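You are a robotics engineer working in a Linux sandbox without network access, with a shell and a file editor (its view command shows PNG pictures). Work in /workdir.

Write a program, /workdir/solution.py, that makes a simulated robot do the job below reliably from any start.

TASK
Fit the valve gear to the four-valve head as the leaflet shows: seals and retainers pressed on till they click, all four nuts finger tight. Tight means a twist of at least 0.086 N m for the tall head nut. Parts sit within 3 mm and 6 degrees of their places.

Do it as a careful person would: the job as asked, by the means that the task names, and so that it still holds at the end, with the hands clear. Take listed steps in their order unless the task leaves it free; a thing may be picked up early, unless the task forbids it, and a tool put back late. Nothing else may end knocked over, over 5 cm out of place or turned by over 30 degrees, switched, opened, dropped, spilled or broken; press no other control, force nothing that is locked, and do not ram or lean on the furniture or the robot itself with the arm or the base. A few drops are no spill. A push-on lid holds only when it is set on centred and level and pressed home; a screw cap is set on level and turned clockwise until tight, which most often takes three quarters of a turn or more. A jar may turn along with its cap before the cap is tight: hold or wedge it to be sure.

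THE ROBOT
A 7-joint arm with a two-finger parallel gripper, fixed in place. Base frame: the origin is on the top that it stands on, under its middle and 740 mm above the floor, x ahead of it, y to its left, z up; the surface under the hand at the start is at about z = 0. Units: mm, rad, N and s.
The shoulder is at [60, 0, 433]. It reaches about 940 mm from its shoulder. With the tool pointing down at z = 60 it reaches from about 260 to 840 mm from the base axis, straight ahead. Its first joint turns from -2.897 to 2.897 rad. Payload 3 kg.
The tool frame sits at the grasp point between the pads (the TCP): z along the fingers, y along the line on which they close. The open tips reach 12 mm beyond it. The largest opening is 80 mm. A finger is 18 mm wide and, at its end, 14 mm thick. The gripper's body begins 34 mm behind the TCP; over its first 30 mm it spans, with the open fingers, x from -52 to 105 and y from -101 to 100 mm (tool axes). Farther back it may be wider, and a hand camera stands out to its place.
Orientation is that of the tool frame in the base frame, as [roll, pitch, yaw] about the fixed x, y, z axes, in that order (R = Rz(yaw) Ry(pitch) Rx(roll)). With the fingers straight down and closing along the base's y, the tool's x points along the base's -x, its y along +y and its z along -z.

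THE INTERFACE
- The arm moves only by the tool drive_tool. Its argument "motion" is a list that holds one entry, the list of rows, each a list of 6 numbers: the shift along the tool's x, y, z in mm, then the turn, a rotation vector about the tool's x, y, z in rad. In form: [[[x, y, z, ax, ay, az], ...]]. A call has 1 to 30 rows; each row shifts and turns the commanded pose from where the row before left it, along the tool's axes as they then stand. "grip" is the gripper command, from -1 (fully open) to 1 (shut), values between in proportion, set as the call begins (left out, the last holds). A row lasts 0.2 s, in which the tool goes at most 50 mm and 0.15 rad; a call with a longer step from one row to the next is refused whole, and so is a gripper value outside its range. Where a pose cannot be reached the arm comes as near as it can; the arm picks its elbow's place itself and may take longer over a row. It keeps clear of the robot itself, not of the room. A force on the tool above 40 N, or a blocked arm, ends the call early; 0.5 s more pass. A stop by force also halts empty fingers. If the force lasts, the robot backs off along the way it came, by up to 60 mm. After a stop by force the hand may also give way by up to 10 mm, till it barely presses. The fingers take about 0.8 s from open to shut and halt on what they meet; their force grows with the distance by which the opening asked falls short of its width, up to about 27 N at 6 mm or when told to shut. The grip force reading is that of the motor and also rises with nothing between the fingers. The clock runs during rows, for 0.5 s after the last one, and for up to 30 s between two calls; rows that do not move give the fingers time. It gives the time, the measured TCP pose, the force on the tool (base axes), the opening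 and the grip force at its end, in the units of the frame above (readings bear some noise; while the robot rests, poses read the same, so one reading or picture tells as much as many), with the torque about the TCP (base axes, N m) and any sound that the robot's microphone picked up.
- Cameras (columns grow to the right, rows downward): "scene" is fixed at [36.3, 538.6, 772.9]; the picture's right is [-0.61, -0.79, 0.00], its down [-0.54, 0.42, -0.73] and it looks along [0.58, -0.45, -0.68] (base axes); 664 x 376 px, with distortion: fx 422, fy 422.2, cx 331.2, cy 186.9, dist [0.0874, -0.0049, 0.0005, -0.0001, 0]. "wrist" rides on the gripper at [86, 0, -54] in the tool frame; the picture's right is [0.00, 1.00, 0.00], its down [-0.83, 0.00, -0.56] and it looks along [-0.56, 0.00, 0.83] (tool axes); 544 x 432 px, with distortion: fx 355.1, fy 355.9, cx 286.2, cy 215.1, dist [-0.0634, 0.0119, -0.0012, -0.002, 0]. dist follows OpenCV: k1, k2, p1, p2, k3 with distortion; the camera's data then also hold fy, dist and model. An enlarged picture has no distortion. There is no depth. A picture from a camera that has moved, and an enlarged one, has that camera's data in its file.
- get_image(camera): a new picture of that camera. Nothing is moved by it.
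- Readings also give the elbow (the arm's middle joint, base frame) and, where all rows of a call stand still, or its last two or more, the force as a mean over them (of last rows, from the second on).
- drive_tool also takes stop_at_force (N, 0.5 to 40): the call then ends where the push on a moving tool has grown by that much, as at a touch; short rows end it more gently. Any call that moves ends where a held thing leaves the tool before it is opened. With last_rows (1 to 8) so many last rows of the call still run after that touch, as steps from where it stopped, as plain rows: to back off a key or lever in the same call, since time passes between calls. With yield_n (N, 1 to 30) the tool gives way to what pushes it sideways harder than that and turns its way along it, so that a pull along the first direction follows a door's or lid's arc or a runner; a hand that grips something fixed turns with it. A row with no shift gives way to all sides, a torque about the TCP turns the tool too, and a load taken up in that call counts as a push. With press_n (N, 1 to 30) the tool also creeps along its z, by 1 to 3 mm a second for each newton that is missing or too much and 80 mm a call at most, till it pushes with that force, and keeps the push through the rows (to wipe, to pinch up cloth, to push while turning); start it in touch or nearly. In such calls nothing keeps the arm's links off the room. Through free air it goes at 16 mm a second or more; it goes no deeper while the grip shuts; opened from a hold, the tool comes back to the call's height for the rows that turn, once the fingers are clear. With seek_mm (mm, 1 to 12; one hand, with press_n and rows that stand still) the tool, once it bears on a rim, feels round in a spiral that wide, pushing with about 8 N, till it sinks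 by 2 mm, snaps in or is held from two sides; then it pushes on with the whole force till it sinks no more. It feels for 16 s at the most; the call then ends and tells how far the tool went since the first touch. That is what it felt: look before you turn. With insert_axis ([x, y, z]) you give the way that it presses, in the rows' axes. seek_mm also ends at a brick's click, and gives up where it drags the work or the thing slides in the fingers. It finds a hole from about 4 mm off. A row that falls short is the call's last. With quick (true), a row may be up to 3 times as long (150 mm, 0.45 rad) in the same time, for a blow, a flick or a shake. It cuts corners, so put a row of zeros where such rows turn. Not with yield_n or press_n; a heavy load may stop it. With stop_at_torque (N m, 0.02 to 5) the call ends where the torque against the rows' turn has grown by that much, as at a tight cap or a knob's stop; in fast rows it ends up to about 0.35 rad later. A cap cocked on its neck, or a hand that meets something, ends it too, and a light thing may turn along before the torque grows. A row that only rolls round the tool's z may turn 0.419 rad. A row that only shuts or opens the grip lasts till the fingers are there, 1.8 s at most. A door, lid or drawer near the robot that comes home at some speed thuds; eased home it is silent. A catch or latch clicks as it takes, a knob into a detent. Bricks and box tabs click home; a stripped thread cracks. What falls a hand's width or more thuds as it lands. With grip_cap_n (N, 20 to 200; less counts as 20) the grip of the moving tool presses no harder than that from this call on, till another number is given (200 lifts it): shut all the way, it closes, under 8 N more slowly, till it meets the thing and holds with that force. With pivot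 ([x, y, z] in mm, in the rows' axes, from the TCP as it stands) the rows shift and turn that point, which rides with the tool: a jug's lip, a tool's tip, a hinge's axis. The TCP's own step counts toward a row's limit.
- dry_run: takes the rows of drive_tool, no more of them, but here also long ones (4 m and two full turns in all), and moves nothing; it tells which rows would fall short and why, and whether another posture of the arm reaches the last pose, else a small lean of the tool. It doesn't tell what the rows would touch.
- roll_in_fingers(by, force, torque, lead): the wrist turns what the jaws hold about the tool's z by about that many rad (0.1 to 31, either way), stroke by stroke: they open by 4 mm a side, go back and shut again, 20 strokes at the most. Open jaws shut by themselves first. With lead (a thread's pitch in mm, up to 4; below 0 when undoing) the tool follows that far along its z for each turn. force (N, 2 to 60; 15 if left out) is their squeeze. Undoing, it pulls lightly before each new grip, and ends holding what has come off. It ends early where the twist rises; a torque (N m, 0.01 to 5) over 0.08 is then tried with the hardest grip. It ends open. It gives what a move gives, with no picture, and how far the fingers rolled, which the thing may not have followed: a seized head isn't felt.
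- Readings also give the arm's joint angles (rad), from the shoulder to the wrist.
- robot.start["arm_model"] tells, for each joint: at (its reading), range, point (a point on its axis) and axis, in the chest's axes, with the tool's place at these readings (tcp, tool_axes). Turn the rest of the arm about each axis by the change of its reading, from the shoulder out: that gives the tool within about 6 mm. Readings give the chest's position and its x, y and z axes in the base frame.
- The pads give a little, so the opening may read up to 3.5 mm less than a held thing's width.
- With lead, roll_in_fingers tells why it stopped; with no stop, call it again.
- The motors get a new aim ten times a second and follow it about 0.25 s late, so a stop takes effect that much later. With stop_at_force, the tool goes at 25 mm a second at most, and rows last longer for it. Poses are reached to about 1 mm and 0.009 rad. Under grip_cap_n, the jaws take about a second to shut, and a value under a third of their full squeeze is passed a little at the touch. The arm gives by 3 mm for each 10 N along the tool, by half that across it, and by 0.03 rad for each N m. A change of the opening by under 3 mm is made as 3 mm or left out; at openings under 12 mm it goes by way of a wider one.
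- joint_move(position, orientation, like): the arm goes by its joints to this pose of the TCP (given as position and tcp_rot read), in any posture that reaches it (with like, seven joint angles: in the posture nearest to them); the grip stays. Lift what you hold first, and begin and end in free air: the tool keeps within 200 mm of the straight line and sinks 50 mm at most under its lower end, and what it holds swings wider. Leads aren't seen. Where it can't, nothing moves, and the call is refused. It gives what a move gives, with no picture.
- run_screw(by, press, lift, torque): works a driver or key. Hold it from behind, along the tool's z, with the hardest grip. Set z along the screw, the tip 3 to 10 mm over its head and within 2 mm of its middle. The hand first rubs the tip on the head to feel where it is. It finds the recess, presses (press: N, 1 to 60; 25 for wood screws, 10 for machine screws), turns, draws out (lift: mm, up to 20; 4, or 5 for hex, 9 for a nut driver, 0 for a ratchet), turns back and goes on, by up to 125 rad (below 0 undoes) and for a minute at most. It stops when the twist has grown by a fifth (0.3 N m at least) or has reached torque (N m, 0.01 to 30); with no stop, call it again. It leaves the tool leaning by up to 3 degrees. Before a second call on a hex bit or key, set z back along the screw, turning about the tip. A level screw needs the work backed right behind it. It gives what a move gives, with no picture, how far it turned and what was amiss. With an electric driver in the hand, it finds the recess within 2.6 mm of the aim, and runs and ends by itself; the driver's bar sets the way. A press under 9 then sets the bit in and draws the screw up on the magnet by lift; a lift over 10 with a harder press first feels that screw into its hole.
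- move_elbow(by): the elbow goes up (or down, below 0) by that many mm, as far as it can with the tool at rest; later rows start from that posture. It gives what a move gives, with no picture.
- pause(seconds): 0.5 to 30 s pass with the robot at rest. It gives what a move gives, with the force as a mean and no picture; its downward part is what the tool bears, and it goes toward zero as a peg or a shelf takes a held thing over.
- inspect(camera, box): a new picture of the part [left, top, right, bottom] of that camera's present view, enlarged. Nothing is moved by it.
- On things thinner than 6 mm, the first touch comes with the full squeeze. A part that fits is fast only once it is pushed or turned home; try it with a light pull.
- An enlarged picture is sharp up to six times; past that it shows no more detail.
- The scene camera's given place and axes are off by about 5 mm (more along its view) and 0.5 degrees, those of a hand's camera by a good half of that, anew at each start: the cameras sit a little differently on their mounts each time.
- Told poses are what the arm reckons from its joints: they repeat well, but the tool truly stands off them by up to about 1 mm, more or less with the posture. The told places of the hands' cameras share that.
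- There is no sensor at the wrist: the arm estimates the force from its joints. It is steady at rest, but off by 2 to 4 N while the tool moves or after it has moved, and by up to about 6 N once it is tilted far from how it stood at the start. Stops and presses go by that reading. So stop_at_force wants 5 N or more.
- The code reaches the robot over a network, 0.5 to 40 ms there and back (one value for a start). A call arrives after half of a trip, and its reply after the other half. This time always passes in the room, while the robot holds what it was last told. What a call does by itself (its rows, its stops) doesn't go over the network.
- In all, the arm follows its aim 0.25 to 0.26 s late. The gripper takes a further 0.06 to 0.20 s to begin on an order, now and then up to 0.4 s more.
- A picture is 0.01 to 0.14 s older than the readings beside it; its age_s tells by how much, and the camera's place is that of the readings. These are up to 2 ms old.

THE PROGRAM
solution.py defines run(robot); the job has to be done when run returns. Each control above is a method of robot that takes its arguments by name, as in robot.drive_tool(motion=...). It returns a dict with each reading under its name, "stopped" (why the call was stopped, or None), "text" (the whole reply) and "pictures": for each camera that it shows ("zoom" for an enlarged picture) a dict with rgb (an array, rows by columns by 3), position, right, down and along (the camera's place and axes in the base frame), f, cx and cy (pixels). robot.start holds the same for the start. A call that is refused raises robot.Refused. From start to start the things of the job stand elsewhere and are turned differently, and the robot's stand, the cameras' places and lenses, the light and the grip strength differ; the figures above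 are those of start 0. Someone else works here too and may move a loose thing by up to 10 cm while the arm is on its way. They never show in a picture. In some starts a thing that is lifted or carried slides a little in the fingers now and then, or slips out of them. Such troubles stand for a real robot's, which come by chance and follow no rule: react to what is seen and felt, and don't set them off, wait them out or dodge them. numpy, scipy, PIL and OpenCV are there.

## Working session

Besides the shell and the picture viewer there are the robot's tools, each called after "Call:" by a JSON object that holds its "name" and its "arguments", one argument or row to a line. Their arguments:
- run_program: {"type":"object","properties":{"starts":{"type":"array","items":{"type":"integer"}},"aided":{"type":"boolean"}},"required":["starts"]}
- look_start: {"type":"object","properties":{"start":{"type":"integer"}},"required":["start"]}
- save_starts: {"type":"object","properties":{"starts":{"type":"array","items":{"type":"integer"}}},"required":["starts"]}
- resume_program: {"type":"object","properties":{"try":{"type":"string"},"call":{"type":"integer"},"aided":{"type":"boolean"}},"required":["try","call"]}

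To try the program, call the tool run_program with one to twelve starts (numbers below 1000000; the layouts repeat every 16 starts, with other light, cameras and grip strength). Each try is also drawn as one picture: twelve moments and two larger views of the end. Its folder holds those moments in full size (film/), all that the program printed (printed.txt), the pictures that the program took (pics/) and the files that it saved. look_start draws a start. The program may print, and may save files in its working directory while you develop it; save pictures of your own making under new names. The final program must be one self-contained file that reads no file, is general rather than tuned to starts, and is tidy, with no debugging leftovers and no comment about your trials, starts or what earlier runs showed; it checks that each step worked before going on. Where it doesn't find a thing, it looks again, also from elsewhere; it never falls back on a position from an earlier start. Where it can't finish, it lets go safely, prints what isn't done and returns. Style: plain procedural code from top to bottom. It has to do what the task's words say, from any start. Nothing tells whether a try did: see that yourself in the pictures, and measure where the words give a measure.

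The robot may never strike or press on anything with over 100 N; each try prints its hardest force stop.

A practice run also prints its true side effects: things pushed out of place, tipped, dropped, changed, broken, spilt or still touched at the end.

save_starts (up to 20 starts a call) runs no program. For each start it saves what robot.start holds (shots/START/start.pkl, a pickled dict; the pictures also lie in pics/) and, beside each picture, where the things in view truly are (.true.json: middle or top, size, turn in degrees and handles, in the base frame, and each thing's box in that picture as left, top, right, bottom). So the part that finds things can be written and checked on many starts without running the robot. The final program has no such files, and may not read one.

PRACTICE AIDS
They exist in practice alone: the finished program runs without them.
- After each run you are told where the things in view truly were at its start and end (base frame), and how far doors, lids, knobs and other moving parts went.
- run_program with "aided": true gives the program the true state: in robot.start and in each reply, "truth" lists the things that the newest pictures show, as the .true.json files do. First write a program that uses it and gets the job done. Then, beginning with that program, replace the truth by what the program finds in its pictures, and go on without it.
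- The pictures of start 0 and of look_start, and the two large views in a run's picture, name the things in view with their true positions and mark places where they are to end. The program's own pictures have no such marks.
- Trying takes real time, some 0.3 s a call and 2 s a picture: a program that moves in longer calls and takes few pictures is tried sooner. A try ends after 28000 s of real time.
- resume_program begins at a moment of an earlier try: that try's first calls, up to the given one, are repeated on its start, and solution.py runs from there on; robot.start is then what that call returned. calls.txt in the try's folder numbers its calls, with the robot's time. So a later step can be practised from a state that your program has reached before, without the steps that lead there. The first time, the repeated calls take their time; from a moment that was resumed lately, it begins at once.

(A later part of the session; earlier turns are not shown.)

```bash
cd /workdir && wc -l src/*.py && cat src/60_grasp.py
```

```text
  255 src/10_shapes.py
  164 src/20_vision.py
  183 src/30_robot.py
   67 src/40_scene.py
  139 src/45_ways.py
  312 src/50_parts.py
  374 src/60_grasp.py
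  347 src/70_fit.py
 1841 total
# ---------------------------------------------------------------- taking parts and setting them down

# For fitting: the height of the finger tips over the part's origin, the width there, and the headings in the part's frame.
# The camshaft is held between its gear and the flange next to it, so that the fingers stay clear of the valves.
ROUND = range(0, 360, 10)
GRIPS = dict(seal=(-3.5, 13, ROUND), spring=(3, 23, ROUND), retainer=(2.2, 13, ROUND), dowel=(3, 12, ROUND),
             nut=(-2, 13, range(0, 360, 60)), camshaft=(11.7, 26.8, (0, 180)), carrier=(30.5, 17.1, (90, 270)))
TILTS = np.radians([-32, -25, -20, -15, -10, -5, 0, 5, 10, 15, 20, 25, 30, 35, 40, 45, 50])


def clasp(point, heading, tilt, x, z):
    """The tool in a part's frame, holding it so that this point of it is at x, z between the pads."""
    return facing(point, np.radians(heading), np.radians(tilt)) @ shift(-x, 0, -z)


def fitting_grips(kind, rolls=range(0, 360, 6)):
    """The grips by which a part goes into its seat. A grip is the tool's pose in the part's frame, a width and a price."""
    tips, width, headings = GRIPS[kind]
    if kind == 'camshaft':
        return [(clasp((0, -45.6, 0), h, t, 0, 12 + tips), width, 0) for h in headings for t in rolls]
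    return [(clasp((0, 0, tips), h, 0, 0, 12), width, 0) for h in headings]


def turning_grips(kind, T):
    """Square grips by which a part can be moved to a better place or turned over."""
    if kind == 'camshaft':
        return ([(H, width, 4) for H, width, _ in fitting_grips(kind)]
                + [(spin('y', a) @ clasp((0, 0, 0), h, t, 0, z), 26, 7) for a in np.radians(range(0, 360, 10))
                   for h in (90, 270) for t in range(-50, 51, 5) for z in (4, 7, 10)])
    if kind == 'carrier':
        return [(clasp((0, 0, 34), h, t, 0, z), *((17.1, 4) if h % 180 else (55.4, 4.5)))
                for h in (0, 90, 180, 270) for t in range(-50, 51, 5) for z in (7, 9)]
    half, radius = SMALL[kind]
    up, out = T[2, :3], []
    F = spin('z', np.arctan2(up[1], up[0]) if np.hypot(*up[:2]) > 0.05 else 0) @ shift(z=-1.25 * (kind == 'retainer'))
    across, endwise = (F, 2 * radius + 1.5 * (kind == 'nut'), range(0, 360, 15)), (F @ spin('x', np.pi / 2), 2 * half, (0, 180))
    offsets = [(shift(-x, 0, -z), 4 + 0.01 * x ** 2 + 0.05 * z) for x in (-4, -2, 0, 2, 4) for z in (5, 7, 9)]
    for E, width, headings in (across, endwise):
        for H in (E @ clasp((0, 0, 0), h, t, 0, 0) for h in headings for t in range(0, 360, 5)):
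            if up @ H[:3, 2] < -0.62 and abs(up @ H[:3, 1]) < 0.45:
                out += [(H @ offset, width, price) for offset, price in offsets]
    return out


def freeing_grips(kind, T):
    """Grips from any side and with less room to spare, for a small part that has to be got out of a tight place."""
    ends, out = [np.split(corners, 2) for _, corners in MODELS[kind]['solids']], []
    points = np.concatenate([np.linspace(a, b, int(abs(b - a)[0, 2] / 1.3) + 2).reshape(-1, 3) for a, b in ends])
    offsets = np.array([(x, 0, z) for x in range(-9, 10, 3) for z in (6, 8, *range(10, 18))])
    for tool in (facing(T[:3, 3], h, t) for h in np.radians(range(0, 360, 10)) for t in np.radians(range(-50, 51, 10))):
        for H in (inverse(T) @ tool @ spin('x', lean) for lean in (-0.4, -0.2, 0, 0.2, 0.4)):
            x, y, z = np.moveaxis(points @ H[:3, :3] + offsets[:, None], 2, 0)
            depth = np.minimum(np.minimum(8.77 - abs(x), 12 - z), (17.8 - abs(x) - z) * 0.71)  # inside the pads' outline
            sides = np.where(depth > -0.7, [y, -y], -99)
            extent = sides.max(2)
            touching = sides > extent[..., None] - 0.5
            hold = (touching * depth).max(2).min(0)
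            contacts = (touching * (x + 1j * z)).sum(2) / touching.sum(2)
            width, centre = extent.sum(0), (extent[0] - extent[1]) / 2
            price = 6 + 6 / np.maximum(hold, 0.1) + 0.2 * abs(contacts[0] - contacts[1]) + 0.3 * abs(width - 2 * min(SMALL[kind]))
            out += [(H @ pose((0, centre[i], 0) - offsets[i]), round(width[i]) - 3, price[i])
                    for i in np.flatnonzero((hold > 0.8) & (width > 10))]
    return out


def opening(width):
    return min(width + 8, 80)


def rate(thing, grips, price):
    """The price of each grip, with what it takes to reach it and how near it comes to other things."""
    T, (tools, widths, own_price) = thing['T'], map(np.array, zip(*grips))
    tools = T @ tools
    price = np.where(tools[:, 2, 2] < -0.62, price + own_price + 6 * tools[:, 2, 1] ** 2, np.inf)
    if thing['kind'] == 'camshaft':
        price += 4 * (1 - tools[:, 2, 2] ** 2)  # a slanted hand may set it rolling
    for failed in thing['failed']:
        price += 3.0 * (np.sum(tools[:, :3, :3] * failed[:3, :3], (1, 2)) > 2.9)
    others, own = obstacles(thing), relief(shapes(thing['kind'], T), T[:3, 3], 260, 1, 0.3, 0)[0]
    for margin, spacing, fine in ((0, 30, np.inf), (0, 2.5, np.inf), (0.7, 2.5, 3), (2, 2.5, 2), (4, 2.5, 0.8), (7, 2.5, 0.3)):
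        heights, corner, cell = relief(others, T[:3, 3], 260, 1, margin, min(margin + 0.3, 1.0))
        chart = np.maximum(heights, own), corner, cell
        for width in set(widths[np.isfinite(price)]):
            i = np.flatnonzero(np.isfinite(price) & (widths == width))
            price[i[headroom(chart, tools[i], hand_points(opening(width), spacing)) <= 0]] += fine
        i = np.flatnonzero(np.isfinite(price))
        if spacing == 30 and len(i):
            _, first, same = np.unique(tools[i, :3, :3].reshape(-1, 9).round(2), axis=0, return_index=True, return_inverse=True)
            reach, over = (reachable(shift(z=z) @ tools[i[first]])[1] for z in (0, 45))
            price[i] += (reach + 0.3 * np.minimum(over, 5))[same.ravel()]
        elif len(i):
            price[price > price.min() + min(fine, 6) + 0.1] = np.inf
    return price


def outcomes(kind, grips):
    """For each grip the best way to set the part down: how much remains to be done then, and the tool's tilt."""
    G = inverse(np.array([grip[0] for grip in grips]))
    corners, hand, left = corners_of(kind)[::3], hand_points(30, 30), []
    for tilt in TILTS:
        up = facing((0, 0, 0), 0, tilt)[2]
        row = up @ G
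        drop = (row[:, :3] @ corners.T).min(1) + row[:, 3] - (hand @ up[:3]).min() + 1
        lean = np.degrees(np.arccos(np.clip(row[:, 2], -1, 1)))
        if kind in ('spring', 'dowel'):
            lean = np.minimum(lean, 180 - lean)
        if kind == 'camshaft':
            todo = (row[:, 1] / 0.1) ** 2
        else:
            rests = ((0, 35, 0), (129, 12, 4), (180, 15, 7)) if kind == 'retainer' else ((0, 14, 0), (90, 12, 4), (180, 14, 7))
            todo = np.min([more + ((lean - at) / within) ** 2 for at, within, more in rests], 0)
        left.append(todo + (np.maximum(drop, 0) / 2.5) ** 2 + 0.3 * tilt ** 2)
    return np.min(left, 0), TILTS[np.argmin(left, 0)]


def approach(kind, seat, G):
    """Of the turns of a held part in its seat that leave room for the fingers, the easiest: its price and the part's pose."""
    turns = (0, np.pi)
    if kind in SMALL:
        heading = dict(dowel=-25, nut=78 if seat[0, 3] * seat[1, 3] > 0 else -18).get(kind, 90)
        turns = np.radians((heading, heading + 180)) - np.arctan2(-G[0, 1], -G[0, 0])
    seats = np.array([seat @ spin('z', a) for a in turns])
    if kind == 'camshaft':  # where the hand would lean too far, it goes in upright and the lobes are turned up afterwards
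        seats = np.array([seat @ spin('y', np.arctan2(G[2, 0], -G[2, 2]) * (G[2, 2] > -0.9))])
    tools = S['head'] @ seats @ inverse(G)
    price = reachable(shift(z=30) @ tools)[1] + (kind == 'nut') * np.minimum(reachable(tools @ spin('z', 1.1))[1], 99)
    return price.min(), seats[price.argmin()]


def plan(thing, seat):
    """How to take a part: straight to its seat if it can be, else to a free place where it will stand better."""
    kind, T = thing['kind'], thing['T']
    if kind in ('spring', 'dowel') and T[2, 2] < 0:
        T = thing['T'] = T @ spin('x', np.pi)
    way = dict(price=np.inf)
    if seat is not None:
        grips, price = fitting_grips(kind), 0.0
        if kind == 'camshaft':
            price = np.array([approach(kind, seat, inverse(H))[0] + min(5 + 5 * H[2, 2], 1) for H, _, _ in grips])
        price = rate(thing, grips, price)
        H, width, _ = grips[price.argmin()]
        way = dict(price=price.min(), H=H, width=width, direct=True, tilt=0.0)
    for source, worth_trying in ((turning_grips, 4), (freeing_grips, 11 if kind in SMALL else np.inf)):
        if way['price'] > worth_trying:
            grips = source(kind, T)
            left, tilts = outcomes(kind, grips)
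            price = rate(thing, grips, left)
            H, width, _ = grips[price.argmin()]
            if price.min() < way['price']:
                way = dict(price=price.min(), H=H, width=width, direct=False, tilt=tilts[price.argmin()])
    return way if np.isfinite(way['price']) else None


def closeup(thing, radius):
    kind = thing['kind']
    span = 2 * radius + (30 if kind == 'spring' else 20 if kind in SMALL else 115)
    return screened(photo(middle(kind, thing['T']), span), thing)


def examine(thing):
    """Look closely at a part, from a second side if need be. If it isn't there, it is forgotten and counts as lost."""
    kind, T, radius = thing['kind'], thing['T'], 25 if thing['tries'] else 14
    unlike, by = (0, 0, -1), 0.15
    for _ in range(2):
        if view(middle(kind, T), 170 if kind in SMALL else 240, unlike=unlike, by=by):
            pic = closeup(thing, radius)
            worth, share, seen = identify(kind, T[:3, 3], [pic], radius, [T])
            save('ex_%s_%d' % (kind, share * 100), pic, [(MODELS[kind], seen)]); log('  examine', kind, round(worth), round(share, 2), seen[:3, 3], (seen - T)[:3, 3], round(np.degrees(angle(seen[:3, 2], (0, 0, 1)))))  #D
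            if share > SURE[kind]:
                thing.update(T=seen, pic=pic, share=max(share, thing['share']))
                return True
            unlike = pic['T'][:3, 2]
        by = 0.6
    refute(thing)
    return False


def refute(thing):
    forget(thing)
    S['refuted'].append((thing['kind'], thing['T']))
    S['lost'][thing['kind']] = thing['T'][:3, 3]


def alike(kind, T, near):
    """Of the poses that look the same as T, the nearest to the given one."""
    count = dict(carrier=2, nut=6).get(kind, 360)
    turns = np.outer(np.arange(count) * 2 * np.pi / count, (0, 0, 1))
    if kind == 'camshaft':
        turns = np.outer(np.linspace(-0.1, 0.1, 21), (0, 1, 0))
    flips = [np.eye(4)] + [spin('x', np.pi)] * (kind in ('spring', 'dowel'))
    options = np.concatenate([(T @ F)[:3, :3] @ twist(turns) for F in flips])
    return pose(T[:3, 3], options[np.sum(options * near[:3, :3], (1, 2)).argmax()])


def aim_at(thing, seat):
    """Plan a grip and check the part's place from just above it. The plan comes back, or None."""
    kind = thing['kind']
    for _ in range(3):
        way = plan(thing, seat)
        thing['blocked'] = way is None
        if way is None:
            log('  BLOCKED')  #D
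            return None
        log('  plan', round(way['price'], 2), 'width', way['width'], 'tool z', (thing['T'] @ way['H'])[:3, 2], 'G', inverse(way['H'])[:3, 3], 'direct' if way['direct'] else 'set %d' % np.degrees(way['tilt']))  #D
        tool = thing['T'] @ way['H']
        if not travel(shift(z=28) @ tool, opening(way['width'])):
            break
        pics = [closeup(thing, 10), thing['pic']]
        T = refined(kind, identify(kind, thing['T'][:3, 3], pics, 6, [thing['T']])[2], pics[:1])
        share = support(kind, T, pics[:1])
        save('hov_%s_%d' % (kind, share * 100), pics[0], [(MODELS[kind], T)]); log('  hover', round(share, 2), T[:3, 3] - thing['T'][:3, 3], round(np.degrees(angle(T[:3, 2], (0, 0, 1)))))  #D
        if share < SURE[kind] - 0.08:
            break
        thing['T'] = alike(kind, T, thing['T'])
        if apart(thing['T'] @ way['H'], tool) < 2 and askew(thing['T'] @ way['H'], tool) < 0.06:
            return way
    log('  AIM FAILED')  #D
    thing['failed'].append(tool)
    return None


def draw_out(corners):
    """Draw a held part with these corners sideways from under the robot's stand, whose top overhangs the bench."""
    sides = STAND[0][0][:4]
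    ways = 20 - (corners @ sides[:, :3].T - sides[:, 3]).min(0)
    if ways.min() > 0:
        log('  draw out', ways)  #D
        drive(pose(sides[ways.argmin(), :3] * ways.min()) @ S['aim'], step=5, stop_at_force=12)


def take(thing, seat):
    """Pick a part up. False if it isn't in the hand afterwards."""
    thing['blocked'] = False
    way = examine(thing) and aim_at(thing, seat)
    if not way:
        return False
    kind, goal, width = thing['kind'], thing['T'] @ way['H'], way['width']
    if drive(shift(z=20) @ goal, step=5, stop_at_force=10):
        settle(goal, step=3, stop_at_force=10)
    G, squeeze = inverse(way['H']), 5 if kind == 'seal' else 0
    G[[0, 2], 3] = (inverse(S['tool']) @ thing['T'])[[0, 2], 3]
    log('  miss', vec(inverse(goal) @ S['tool']))  #D
    if apart(S['tool'], goal) < 2.5:
        jaws(squeeze)
        log('  gap', S['gap'], 'of', width); S['lifted'] = S['t']  #D
        if max(squeeze + 2, (width - 7) * way['direct']) < S['gap'] < width + 6:
            S['held'] = {**thing, **way, 'G': G, 'empty': squeeze + 1.5}
            if rise(goal[2, 3] + 14, 4, stop_at_force=18) or not S['held']:
                forget(thing)
                if S['held']:
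                    draw_out(corners_of(kind, S['tool'] @ G))
                return S['held'] is not None
        let_go(opening(width))
    log('  TAKE FAILED')  #D
    thing['failed'].append(goal)
    rise(goal[2, 3] + 35)
    return False


def pushes(thing):
    """Ways to push a part into the open with one finger, each with its price, the tool's pose behind it and its shift."""
    T, corners, hand, others = thing['T'], corners_of(thing['kind'], thing['T']), hand_points(80, 2.5), obstacles(thing)
    low, top, upper = corners[:, 2].min(), corners[:, 2].max(), hand[hand[:, 2] < -10]
    tight, roomy = (relief(others, T[:3, 3], 380, 1, margin, 1) for margin in (0.5, 3))
    at_tips = relief([s for s in others if s is not STAND[0]] + shapes(thing['kind'], T), T[:3, 3], 380, 1, 0.5, 1)
    room = (cv2.distanceTransform((tight[0] < top + 30).astype(np.uint8), cv2.DIST_L2, 5), *tight[1:])
    for d in level(circle(1, n=24), 0):
        track = np.array([pose(k * d) for k in range(15, 131, 5)])
        clear = (headroom(tight, track, corners + (0, 0, 2.5)) > 0) & [on_table(T[:3, 3] + 1.5 * U[:3, 3]) for U in track]
        track, behind = track[:np.argmin([*clear, False])], T[:3, 3] + d * ((corners - T[:3, 3]) @ d).min()
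        tips = np.array([pose((*(behind - b * d)[:2], z)) for b in range(4, 26, 3) for z in np.linspace(low + 5, top - 1, 3)])
        turns = [facing((0, 0, 0), np.arctan2(d[1], d[0]) + k * np.pi / 2, tilt) @ spin('x', lean) @ shift(0, side * 47, -12)
                 for k in range(4) for tilt in TILTS for lean in (-0.3, -0.15, 0, 0.15, 0.3) for side in (-1, 1)]
        tools = (tips[:, None] @ turns).reshape(-1, 4, 4)
        for chart, points in ((at_tips, hand[::60]), (tight, upper[::60]), (at_tips, hand), (tight, upper), (tight, hand - (0, 0, 25))):
            tools = tools[headroom(chart, tools, points) > 0]
        tools = tools[np.argsort(tools[:, 2, 3] + 20 * tools[:, 2, 2])[:150]]
        if len(tools) and len(track):
            count = np.cumprod([headroom(tight, U @ tools, hand) > 0 for U in track], 0).sum(0)
            moves = track[count - 1]
            price = reachable(tools)[1] + reachable(moves @ tools)[1] + 2 * (headroom(roomy, tools, upper) < 0)
            price += (tools[:, 2, 3] - low) / 10 + np.maximum(above(room, (moves @ T)[:, :3, 3] * (1, 1, 0)), -110) / 10
            yield from (way for way, n in zip(zip(price, tools, moves), count) if n and np.isfinite(way[0]))


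def shove(thing):
    """Push a part that no grip reaches to a roomier place. False if there is no way to."""
    _, tool, move = min(pushes(thing), key=lambda way: way[0], default=(0, None, None))
    log('  shove', tool is not None and (move[:3, 3], vec(tool)))  #D
    if tool is None or not travel(shift(z=15) @ tool @ shift(z=-25), 80):
        return False
    if drive(tool @ shift(z=-25), step=15) and drive(tool, step=3, stop_at_force=8):
        drive(move @ tool, step=5, stop_at_force=12)
        thing.update(T=pose((S['tool'] - tool)[:3, 3] * (1, 1, 0)) @ thing['T'], failed=[])
        drive(pose(-4 * unit(move[:3, 3])) @ S['aim'])
    drive(S['aim'] @ shift(z=-25), step=10)
    rise(S['aim'][2, 3] + 20)
    return True


def free_place(held):
    """A tool pose that sets the held part on a clear part of the board, off the table's edge and easy to take again."""
    kind, G, head, here = held['kind'], held['G'], S['head'][:2, 3], S['tool'][:2, 3]
    big, upright = kind not in SMALL, facing((0, 0, 0), 0, held['tilt'])
    corners = np.concatenate([corners for _, corners in shapes(kind, G)])
    height = -min(apply(upright, corners)[:, 2].min(), apply(upright, hand_points(30, 30))[:, 2].min() - 1)
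    spot = np.array([(x, y, BOARD_TOP) for x in range(-300, 301, 15) for y in range(-110, 96, 15)], float)
    places, edge = apply(S['board'], spot), np.minimum(349 - np.abs(spot[:, 0]), 139 - np.abs(spot[:, 1] + 10))
    heights, corner, cell = relief(obstacles(), head, 420, 3, 1, 0)
    room = cv2.distanceTransform((heights < BOARD_TOP + 2).astype(np.uint8), cv2.DIST_L2, 5) * cell
    room = -above((room, corner, cell), places * (1, 1, 0))
    price = np.maximum((100 if big else 65) - np.minimum(room, edge + 15), 0) / 12
    price += (np.maximum(np.abs(np.hypot(places[:, 0] - 60, places[:, 1]) - 480) - 90, 0) / 70) ** 2
    price += (np.linalg.norm(places[:, :2] - here, axis=1) + np.linalg.norm(places[:, :2] - head, axis=1)) / 400
    price += 2.0 * ((places[:, :2] - head) @ (here - head) < -1500) + np.maximum(-spot[:, 1], 0) / 60
    price += [sum(1.5 * (np.linalg.norm(p - q) < 50) for q in S['used']) for p in places]
    chosen = []
    for i in np.argsort(price):
        if room[i] > (66 if big else 24) and edge[i] > (60 if big else 20) and len(chosen) < 20:
            chosen += [i] * all(np.linalg.norm(places[i] - places[j]) > 25 for j in chosen)
    if not chosen:
        return None
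    turns = [spin('z', a) @ upright for a in np.radians(np.arange(0, 360, 15))]
    tools = np.array([pose(places[i] + (*-(R @ G)[:2, 3], height)) @ R for i in chosen for R in turns])
    Q, ease = reachable(tools)
    price = np.repeat(price[chosen], len(turns)) + ease + 0.2 * np.abs(Q - S['joints']).max(1)
    chart, hand = relief(obstacles(), head, 600, 2, 6, 0.5), hand_points(opening(held['width']), 5)
    price[headroom(chart, tools, hand) < 0] = np.inf
    if kind == 'camshaft':
        price += 3 * np.abs((inverse(S['board']) @ tools @ G)[:, 0, 1])  # so that it would roll along the board, not off it
    again = []
    for T in tools @ G:
        axis = np.arctan2(T[1, 2], T[0, 2])
        if big:
            again.append([pose(T[:3, 3]) @ spin('z', np.arctan2(-T[0, 1], T[1, 1])) @ H for H, _, _ in fitting_grips(kind, [0])])
        else:
            tilts = (0.85, -0.55) if abs(T[2, 2]) < 0.8 else (0, 0)
            again.append([facing(T[:3, 3] + (0, 0, 15), axis + k * np.pi, tilt) for k, tilt in enumerate(tilts)])
    again = np.reshape(again, (-1, 4, 4))
    awkward = (headroom(chart, again, hand) < 0) | (again[:, 2, 2] > -0.62)
    price += np.minimum(reachable(again)[1] + 3 * awkward, 4).reshape(len(tools), -1).min(1)
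    return tools[price.argmin()] if np.isfinite(price.min()) else None


def let_go(gap):
    S['held'] = None
    jaws(gap)


def set_down():
    """Put the held part on a free place and let go of it. The part comes back as a loose thing, or None if it was lost."""
    held = S['held']
    for _ in range(3):
        goal = free_place(held)
        log('  place', goal is not None and vec(inverse(S['head']) @ goal @ held['G']))  #D
        if goal is not None and travel(shift(z=15) @ goal) or not S['held']:
            break
        S['used'].append((S['tool'] if goal is None else goal @ held['G'])[:3, 3])
    else:
        goal = None
    if not S['held']:
        return None
    if goal is None:
        drive(pose((*S['aim'][:2, 3], 15), S['aim'][:3, :3]), step=3, stop_at_force=8)
    else:
        drive(shift(z=-1) @ goal, step=3, stop_at_force=8)
    thing = add(held['kind'], S['tool'] @ held['G'], tries=held['tries'] + 1)
    S['lost'].pop(held['kind'], None)
    S['used'].append(thing['T'][:3, 3])
    let_go(opening(held['width']))
    rise(S['aim'][2, 3] + 35, 10)
    return thing
```

```bash
cd /workdir && cat src/70_fit.py
```

```text
# ---------------------------------------------------------------- fitting parts to the head

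SEATS = ([(kind, shift(*at, z)) for kind, z in (('seal', 82.2), ('spring', 83.3), ('retainer', 104)) for at in STEMS]
         + [('camshaft', shift(z=BEARING_TOP))] + [('dowel', shift(*at, 92)) for at in STUDS[:2]]
         + [('carrier', shift(z=BEARING_TOP))] + [('nut', shift(*at, 120)) for at in STUDS])
# The heights over its seat of a part just before it meets the head, and of the part where the fingers let go of it.
ENTRY = dict(seal=(37, 24), spring=(46, 0), retainer=(14, 0.7), camshaft=(24, 0), dowel=(39, 11.3), carrier=(34.5, 0),
             nut=(11, 7.9))
# For a push with the finger tips: their gap, the height of the part's top over its origin, and how far the arm may give.
PUSH = dict(seal=(7, 6, 19), spring=(15, 17, 0), retainer=(8, 6, 19), dowel=(9, 8.2, 13), carrier=(8, 40, 10))
RELEASE = dict(seal=20, spring=30, retainer=20, camshaft=34, dowel=15.5, carrier=24, nut=19)  # openings that fit in the head
CLICKS = ('seal', 'retainer')
FLAT = np.pi / 3
NUT_GRIP = 134.5  # the tool's height in the head's frame while it turns a nut
TIGHT = 0.15  # N m


def locate_head():
    """Bring the head's pose up to date from where the camera is; it has some play on its board."""
    pic = photo(apply(S['head'], (0, 0, 85)), 190)
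    pic['screens'] += fitted_shapes()
    if S['held']:
        pic['screens'] += shapes(S['held']['kind'], pic['tool'] @ S['held']['G'])
    for radius, turns in ((4, (0,)), (30, (-0.08, -0.04, 0, 0.04, 0.08))):
        guesses = [pose((*S['head'][:2, 3], HEAD_LIFT)) @ spin('z', bearing(S['head']) + a) for a in turns]
        _, share, T = search(MODELS['head'], guesses, [pic], radius, [1.5, 1, 0.6, 0.4, 0.3, 0.3], keep=2,
                             freedom=(3, 3, 0.01, 1e-5, 1e-5, 0.01))
        log('  head', round(share, 2), vec(inverse(S['head']) @ T)[[0, 1, 5]]); save('head_%d' % (share * 100), pic, [(MODELS['head'], T)])  #D
        if share > 0.55:
            S['head'] = T
            if apart(T, S['board']) > 4 or askew(T, S['board']) > 0.04:
                S['board'] = shift(z=-HEAD_LIFT) @ T
            return True
    return False


def steady():
    """Look at how the part sits in the fingers. False if it has slid or can't be made out."""
    held = S['held']
    kind, G, M = held['kind'], held['G'], MODELS[held['kind']]
    pic = photo(middle(kind, S['tool'] @ G), 50 if kind in SMALL else 135)
    tool, squash, fits = pic['tool'], np.diag([1, 0.73 if kind == 'seal' else 1, 1, 1]), []
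    for z in (0, -2.5, 2.5, 5):
        T = fit(M, tool @ shift(z=z) @ squash @ G, [pic], [1.5] + FINE, (0.7, 0.5, 0.7, 0.02, 0.08, 0.02), tool[:3, :3])
        fits.append((np.divide(*agreement(M, T, [pic])) - 0.05 * (z != 0), inverse(tool) @ T))
    share, seen = max(fits, key=lambda c: c[0])
    save('in_%s_%d' % (kind, share * 100), pic, [(M, tool @ seen)])  #D
    seen = pose(seen[:3, 3], twist(rotvec((inverse(squash) @ seen)[:3, :3])))
    log('  inhand', round(share, 2), (seen - G)[:3, 3], np.degrees(rotvec(seen[:3, :3] @ G[:3, :3].T)))  #D
    if share < SURE[kind] - 0.05:
        return False
    held['G'] = seen
    axis = 1 if kind == 'camshaft' else 2
    if apart(seen, G) > (1.5 if kind in SMALL else 3) or angle(seen[:3, axis], G[:3, axis]) > 0.09:
        return False
    if kind in SMALL:
        held['G'] = pose(seen[:3, 3], G[:3, :3])
    return True


def lower(goal, force, beyond=2.5):
    """Go straight down to a tool pose, feeling round for the way in where it sticks. How high the tool ends over it."""
    held = S['held']
    for radius in (1.0, 1.8, 0):
        drive(shift(z=-beyond) @ goal, step=3, stop_at_force=force)
        left = S['tool'][2, 3] - goal[2, 3]
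        log('  lower', round(left, 1), 'F', round(S['force'], 1), 'miss', (S['tool'] - goal)[:2, 3])  #D
        if left < 1.7 or not radius or S['held'] is not held:
            return left
        here = shift(z=left - 3) @ goal
        drive(*[shift(x, y) @ here for x, y in circle(radius, n=8)], here)


def thread(goal):
    """Work the held seal gently onto its stem, which spreads the fingers. False if it stays on the tip."""
    for y in (0, 0.9, -0.9, 1.7, -1.7):
        if S['held'] and S['gap'] < 10.2 and settle(shift(z=36) @ goal @ shift(y=y)):
            lower(shift(z=30) @ goal @ shift(y=y), 10, 0)
            log('  thread', y, S['gap'])  #D
    return S['gap'] >= 10.2


def push_home(kind, seat):
    """Push on a part's top with the finger tips, till it clicks if it should. False if it isn't felt in its seat."""
    (gap, top, hardest), entry = PUSH[kind], ENTRY[kind][0]
    heading, point = np.arctan2(-S['aim'][0, 1], S['aim'][1, 1]), apply(seat, (0, 0, top + 12))
    for again in range(3):
        if again:
            jaws(RELEASE[kind])
            rise(point[2] + entry + 10)
            locate_head()
        goal = facing(apply(S['head'], point), heading)
        settle(shift(z=entry if again else 6) @ goal, step=10, stop_at_force=10)
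        jaws(gap)
        left = lower(goal, 9, 7)
        for give in range(7, hardest + 1, 3):
            if not -3 < left < 5.5 or not drive(shift(z=-give) @ goal, step=3):
                break
            left = S['tool'][2, 3] - goal[2, 3]
            log('  press', give, round(left, 1), 'F', round(S['force'], 1))  #D
            if S['clicked'] if kind in CLICKS else left < 0.9:
                break
        if S['clicked'] if kind in CLICKS else -3 < left < 1.7:
            return True
        if again and left < -3:
            return False
    if kind in SMALL:
        S['jammed'] = left > 2.5
        S['doubts'] += [f'no click was heard from a {kind}'] * (kind in CLICKS and not S['jammed'])
    return kind in SMALL and not S['jammed']


def seen_in_seat(kind, seat, heights=(0,), turns=(0,)):
    """The pose in which a part shows at its seat, in the seat's frame, or None."""
    M, T = MODELS[kind], S['head'] @ seat
    pic = screened(photo(middle(kind, T) + (0, 0, np.mean(heights)), 45 if kind in SMALL else 140))
    freedom = (0.4, 0.4, 2, 0.005, 0.005, 0.2) if kind in SMALL else (1, 1, 3, 0.05, 0.05, 0.02)
    fits = [fit(M, T @ shift(z=z) @ spin('z', a), [pic], FINE, freedom, T[:3, :3]) for z in heights for a in turns]
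    share, seen = max(((np.divide(*agreement(M, U, [pic])), U) for U in fits), key=lambda c: c[0])
    if kind == 'camshaft':
        _, share, seen = rolled(seen, [pic])
    log('  seen', round(share, 2), vec(inverse(T) @ seen)); save('seen_%s_%d' % (kind, share * 100), pic, [(M, seen)])  #D
    return inverse(T) @ seen if share > SURE[kind] else None


def turn_by_gear(seat, roll):
    """Turn the camshaft in its bearings, stroke by stroke, by the rim of its gear."""
    strokes = int(np.ceil(abs(roll) / 0.7))
    arcs = np.array([[seat @ spin('y', a) @ clasp((0, -63, 0), h, 0, 0, 8) for a in np.linspace(-roll, roll, 5) / strokes / 2]
                     for h in (90, 270)])
    arc = min(arcs, key=lambda arc: reachable(S['head'] @ arc)[1].max())
    if not (travel(shift(z=50) @ S['head'] @ arc[2], 44) and locate_head()):
        return
    arc = S['head'] @ arc
    if settle(shift(z=27) @ arc[2]) and settle(arc[2], step=3, stop_at_force=8):
        for _ in range(strokes):
            turned = drive(arc[0], stop_at_force=15) and jaws(28) and drive(*arc[1:], stop_at_force=20)
            log('  gear', turned, S['gap'], round(S['force'], 1))  #D
            if not (jaws(44) and turned):
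                break
        drive(arc[2])
    rise(arc[2, 2, 3] + 50, 10)


def lobes_up(seat):
    """Check that the camshaft lies in its bearings, and turn it till its lobes point up. False if it doesn't lie so."""
    for again in range(5):
        seen = seen_in_seat('camshaft', seat, (0, 4))
        if seen is None or np.linalg.norm(seen[:3, 3]) > 2 or angle(seen[:3, 1], (0, 1, 0)) > 0.06:
            return False
        roll = np.arctan2(seen[0, 2], seen[2, 2])
        if abs(roll) < (0.05 if again < 3 else 0.085):
            return True
        turn_by_gear(seat, -roll)
    return False


def nut_height(seat):
    seen = seen_in_seat('nut', seat, np.arange(0, 9, 1.3), np.radians((0, 15, 30, 45)))
    return None if seen is None else seen[2, 3]


def tighten(start):
    """Roll a nut on in short strokes from this tool pose till the twist has risen twice running. False if it doesn't."""
    tight = 0
    for _ in range(50):
        reply = note(S['robot'].roll_in_fingers(by=1.04, force=15, torque=TIGHT, lead=1.5))
        log('    roll', round(S['tool'][2, 3], 1), S['gap'], reply['fingers rolled'], reply['strokes'], reply['stopped'])  #D
        S['aim'] = S['tool']
        if S['gap'] < 10:
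            return False
        drive(start, turn=0.36)
        tight = tight + 1 if reply['stopped'] and 'twist' in reply['stopped'] else 0
        if tight == 2:
            return True
    return False


def screw_down(seat):
    """Run the nut down its stud a flat at a time, in the sector that the carrier leaves to the fingers, and tighten it."""
    start, lowest = S['aim'], apply(S['head'], (0, 0, NUT_GRIP))[2]
    drive(start @ spin('z', FLAT), turn=0.2)
    let_go(RELEASE['nut'])
    drive(start, turn=0.36)
    strokes, before = 8, 99
    for _ in range(8):
        for _ in range(strokes):
            start = shift(z=-min(0.25, start[2, 3] - lowest)) @ start
            drive(S['aim'], start @ spin('z', FLAT), turn=0.36, gap=0)
            gripped = S['gap'] > 10
            if not gripped or S['force'] > 12: log('    stroke', S['gap'], round(S['force'], 1))  #D
            drive(S['aim'], start, turn=0.36, gap=RELEASE['nut'])
            if not gripped:
                return False
        height = nut_height(seat)
        if height is None or height < 1.5 or height > before - 0.2:
            break
        strokes, before = int(np.clip((height - 0.8) / 0.3, 1, 12)), height
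    done = tighten(start) and (nut_height(seat) or 0) < 2.5
    S['jammed'] = not done and S['gap'] > 10
    return done


def retighten(seat):
    """Try a nut once more, now that the others pull on the carrier too. False if it isn't felt to be tight."""
    H = clasp((0, 0, NUT_GRIP - seat[2, 3]), 0, 0, 0, 0)
    grip = approach('nut', seat, inverse(H))[1] @ H
    if not (travel(shift(z=30) @ S['head'] @ grip, RELEASE['nut']) and locate_head()):
        return False
    start = S['head'] @ grip
    done = settle(shift(z=10) @ start) and drive(start, step=3, stop_at_force=8) and tighten(start)
    jaws(RELEASE['nut'])
    rise(start[2, 3] + 30, 10)
    return done


def insert(seat):
    """Bring the held part into its seat and check that it is there. False if it is still in the hand, or lost."""
    held = S['held']
    kind, lenient, (entry, release) = held['kind'], held['tries'] > 5, ENTRY[held['kind']]
    turned = approach(kind, seat, held['G'])[1]
    if not (steady() or lenient) or not travel(shift(z=entry + 20) @ S['head'] @ turned @ inverse(held['G'])):
        return False
    if not locate_head() or not (steady() or lenient):
        return False
    goal, S['clicked'] = S['head'] @ turned @ inverse(held['G']), False
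    settle(shift(z=entry) @ goal)
    stuck = kind == 'seal' and not thread(goal)
    if S['held'] and not stuck:
        left = lower(shift(z=release) @ goal, 10, 0 if kind in ('seal', 'dowel') else 2.5)
        stuck = left > (2.5 if kind in ('nut', 'camshaft', 'carrier') else 5)
    if S['held'] and stuck:
        rise(goal[2, 3] + entry + 15, 5)
        return False
    if kind == 'nut':
        if not S['held']:
            jaws(RELEASE[kind])
            drive(shift(z=release) @ goal, step=3, stop_at_force=8)
        done = screw_down(seat)
        jaws(RELEASE[kind])
    else:
        if S['held']:
            drive(shift(z=S['tool'][2, 3] - goal[2, 3]) @ goal)
        let_go(RELEASE[kind])
        done = kind in PUSH and (S['clicked'] and kind in CLICKS or push_home(kind, seat))
    rise(goal[2, 3] + entry + 20, 10)
    if kind == 'camshaft':
        done = lobes_up(seat)
    elif S['jammed'] and kind in PUSH:
        seen = seen_in_seat(kind, seat, (0, 3, 6))
        done = seen is not None and seen[2, 3] < 2.5
        S['jammed'] = not done
    S['lost'].pop(kind, None)
    if not done: log('  INSERT FAILED')  #D
    if not done and kind in SMALL:
        S['lost'][kind] = (S['head'] @ seat)[:3, 3]
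    elif not done:
        add(kind, S['head'] @ seat, tries=held['tries'] + 1)
    return done


def neighbours(thing):
    others = sorted((other for other in S['things'] if other is not thing), key=lambda other: apart(other['T'], thing['T']))
    return [other for other in others[:4] if apart(other['T'], thing['T']) < 150]


def make_room(thing):
    """Free a part that no grip reaches: move the neighbour that is in the way, or else push the part itself."""
    log('MAKE ROOM')  #D
    others, culprits = neighbours(thing), []
    for other in others:
        forget(other)
        if not culprits and plan(thing, None):
            culprits.append(other)
        S['things'].append(other)
    if any(take(other, None) for other in culprits) or not shove(thing) and any(take(other, None) for other in others):
        moved = set_down()
        if moved:
            examine(moved)


def fit_part(kind, seat):
    """Fetch a part of this kind, stand it the right way up if need be, and fit it."""
    thing = None
    for _ in range(25):
        while S['lost']:
            seek(*S['lost'].popitem())
        if not loose(kind):
            seek(kind)
        if not loose(kind):
            return False
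        thing = thing or min(loose(kind), key=lambda t: t['tries'] - t['share'] + apart(t['T'], S['head']) / 1000
                             - 3 * (ground(t['T'][:3, 3]) > PLATE_TOP))
        if take(thing, seat):
            if S['held']['direct'] and insert(seat):
                S['fitted'].append((kind, seat))
                return True
            if S['jammed']:
                return False
            thing = set_down() if S['held'] else None
            continue
        thing['tries'] += 1
        if len(thing['failed']) > 4:
            refute(thing)
        elif thing['blocked'] and all(other['blocked'] for other in loose(kind)):
            make_room(thing)
        elif len(thing['failed']) == 2:
            for other in neighbours(thing):
                examine(other)
        thing = None
    return False


def assemble():
    """Do the job. Why it can't be finished comes back, or None."""
    if not find_bench():
        return 'the head and its leaflet were not found'
    survey(list(COUNT))
    log('missing', {k: missing(k) for k in COUNT if missing(k)}); dump('survey')  #D
    for kind, seat in SEATS:
        log('=====', kind, seat[:3, 3])  #D
        if not fit_part(kind, seat):
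            return f'a {kind} ' + ('is jammed' if S['jammed'] else 'could not be fitted' if loose(kind) else 'was not found')
        dump('s%02d' % (len(S['fitted']) - 1))  #D
    for kind, seat in SEATS[-COUNT['nut']:]:
        log('===== retighten', seat[:3, 3])  #D
        if not (retighten(seat) or retighten(seat)):
            S['doubts'].append('a nut could not be tried a second time')


def run(robot):
    begin(robot)
    try:
        trouble = assemble()
    except robot.Refused as refusal:
        trouble = f'the robot refused a call ({refusal})'
    if S['held']:
        set_down()
    rise(S['aim'][2, 3] + 60)
    jaws(80)
    left = [kind for kind, _ in SEATS[len(S['fitted']):]]
    if left:
        print(f'Stopped because {trouble}. Not fitted:', ', '.join(f'{left.count(k)} x {k}' for k in COUNT if k in left))
    else:
        print('The valve gear is fitted and all four nuts are tight.')
    for doubt in S['doubts']:
        print(f'Not certain: {doubt}.')
```

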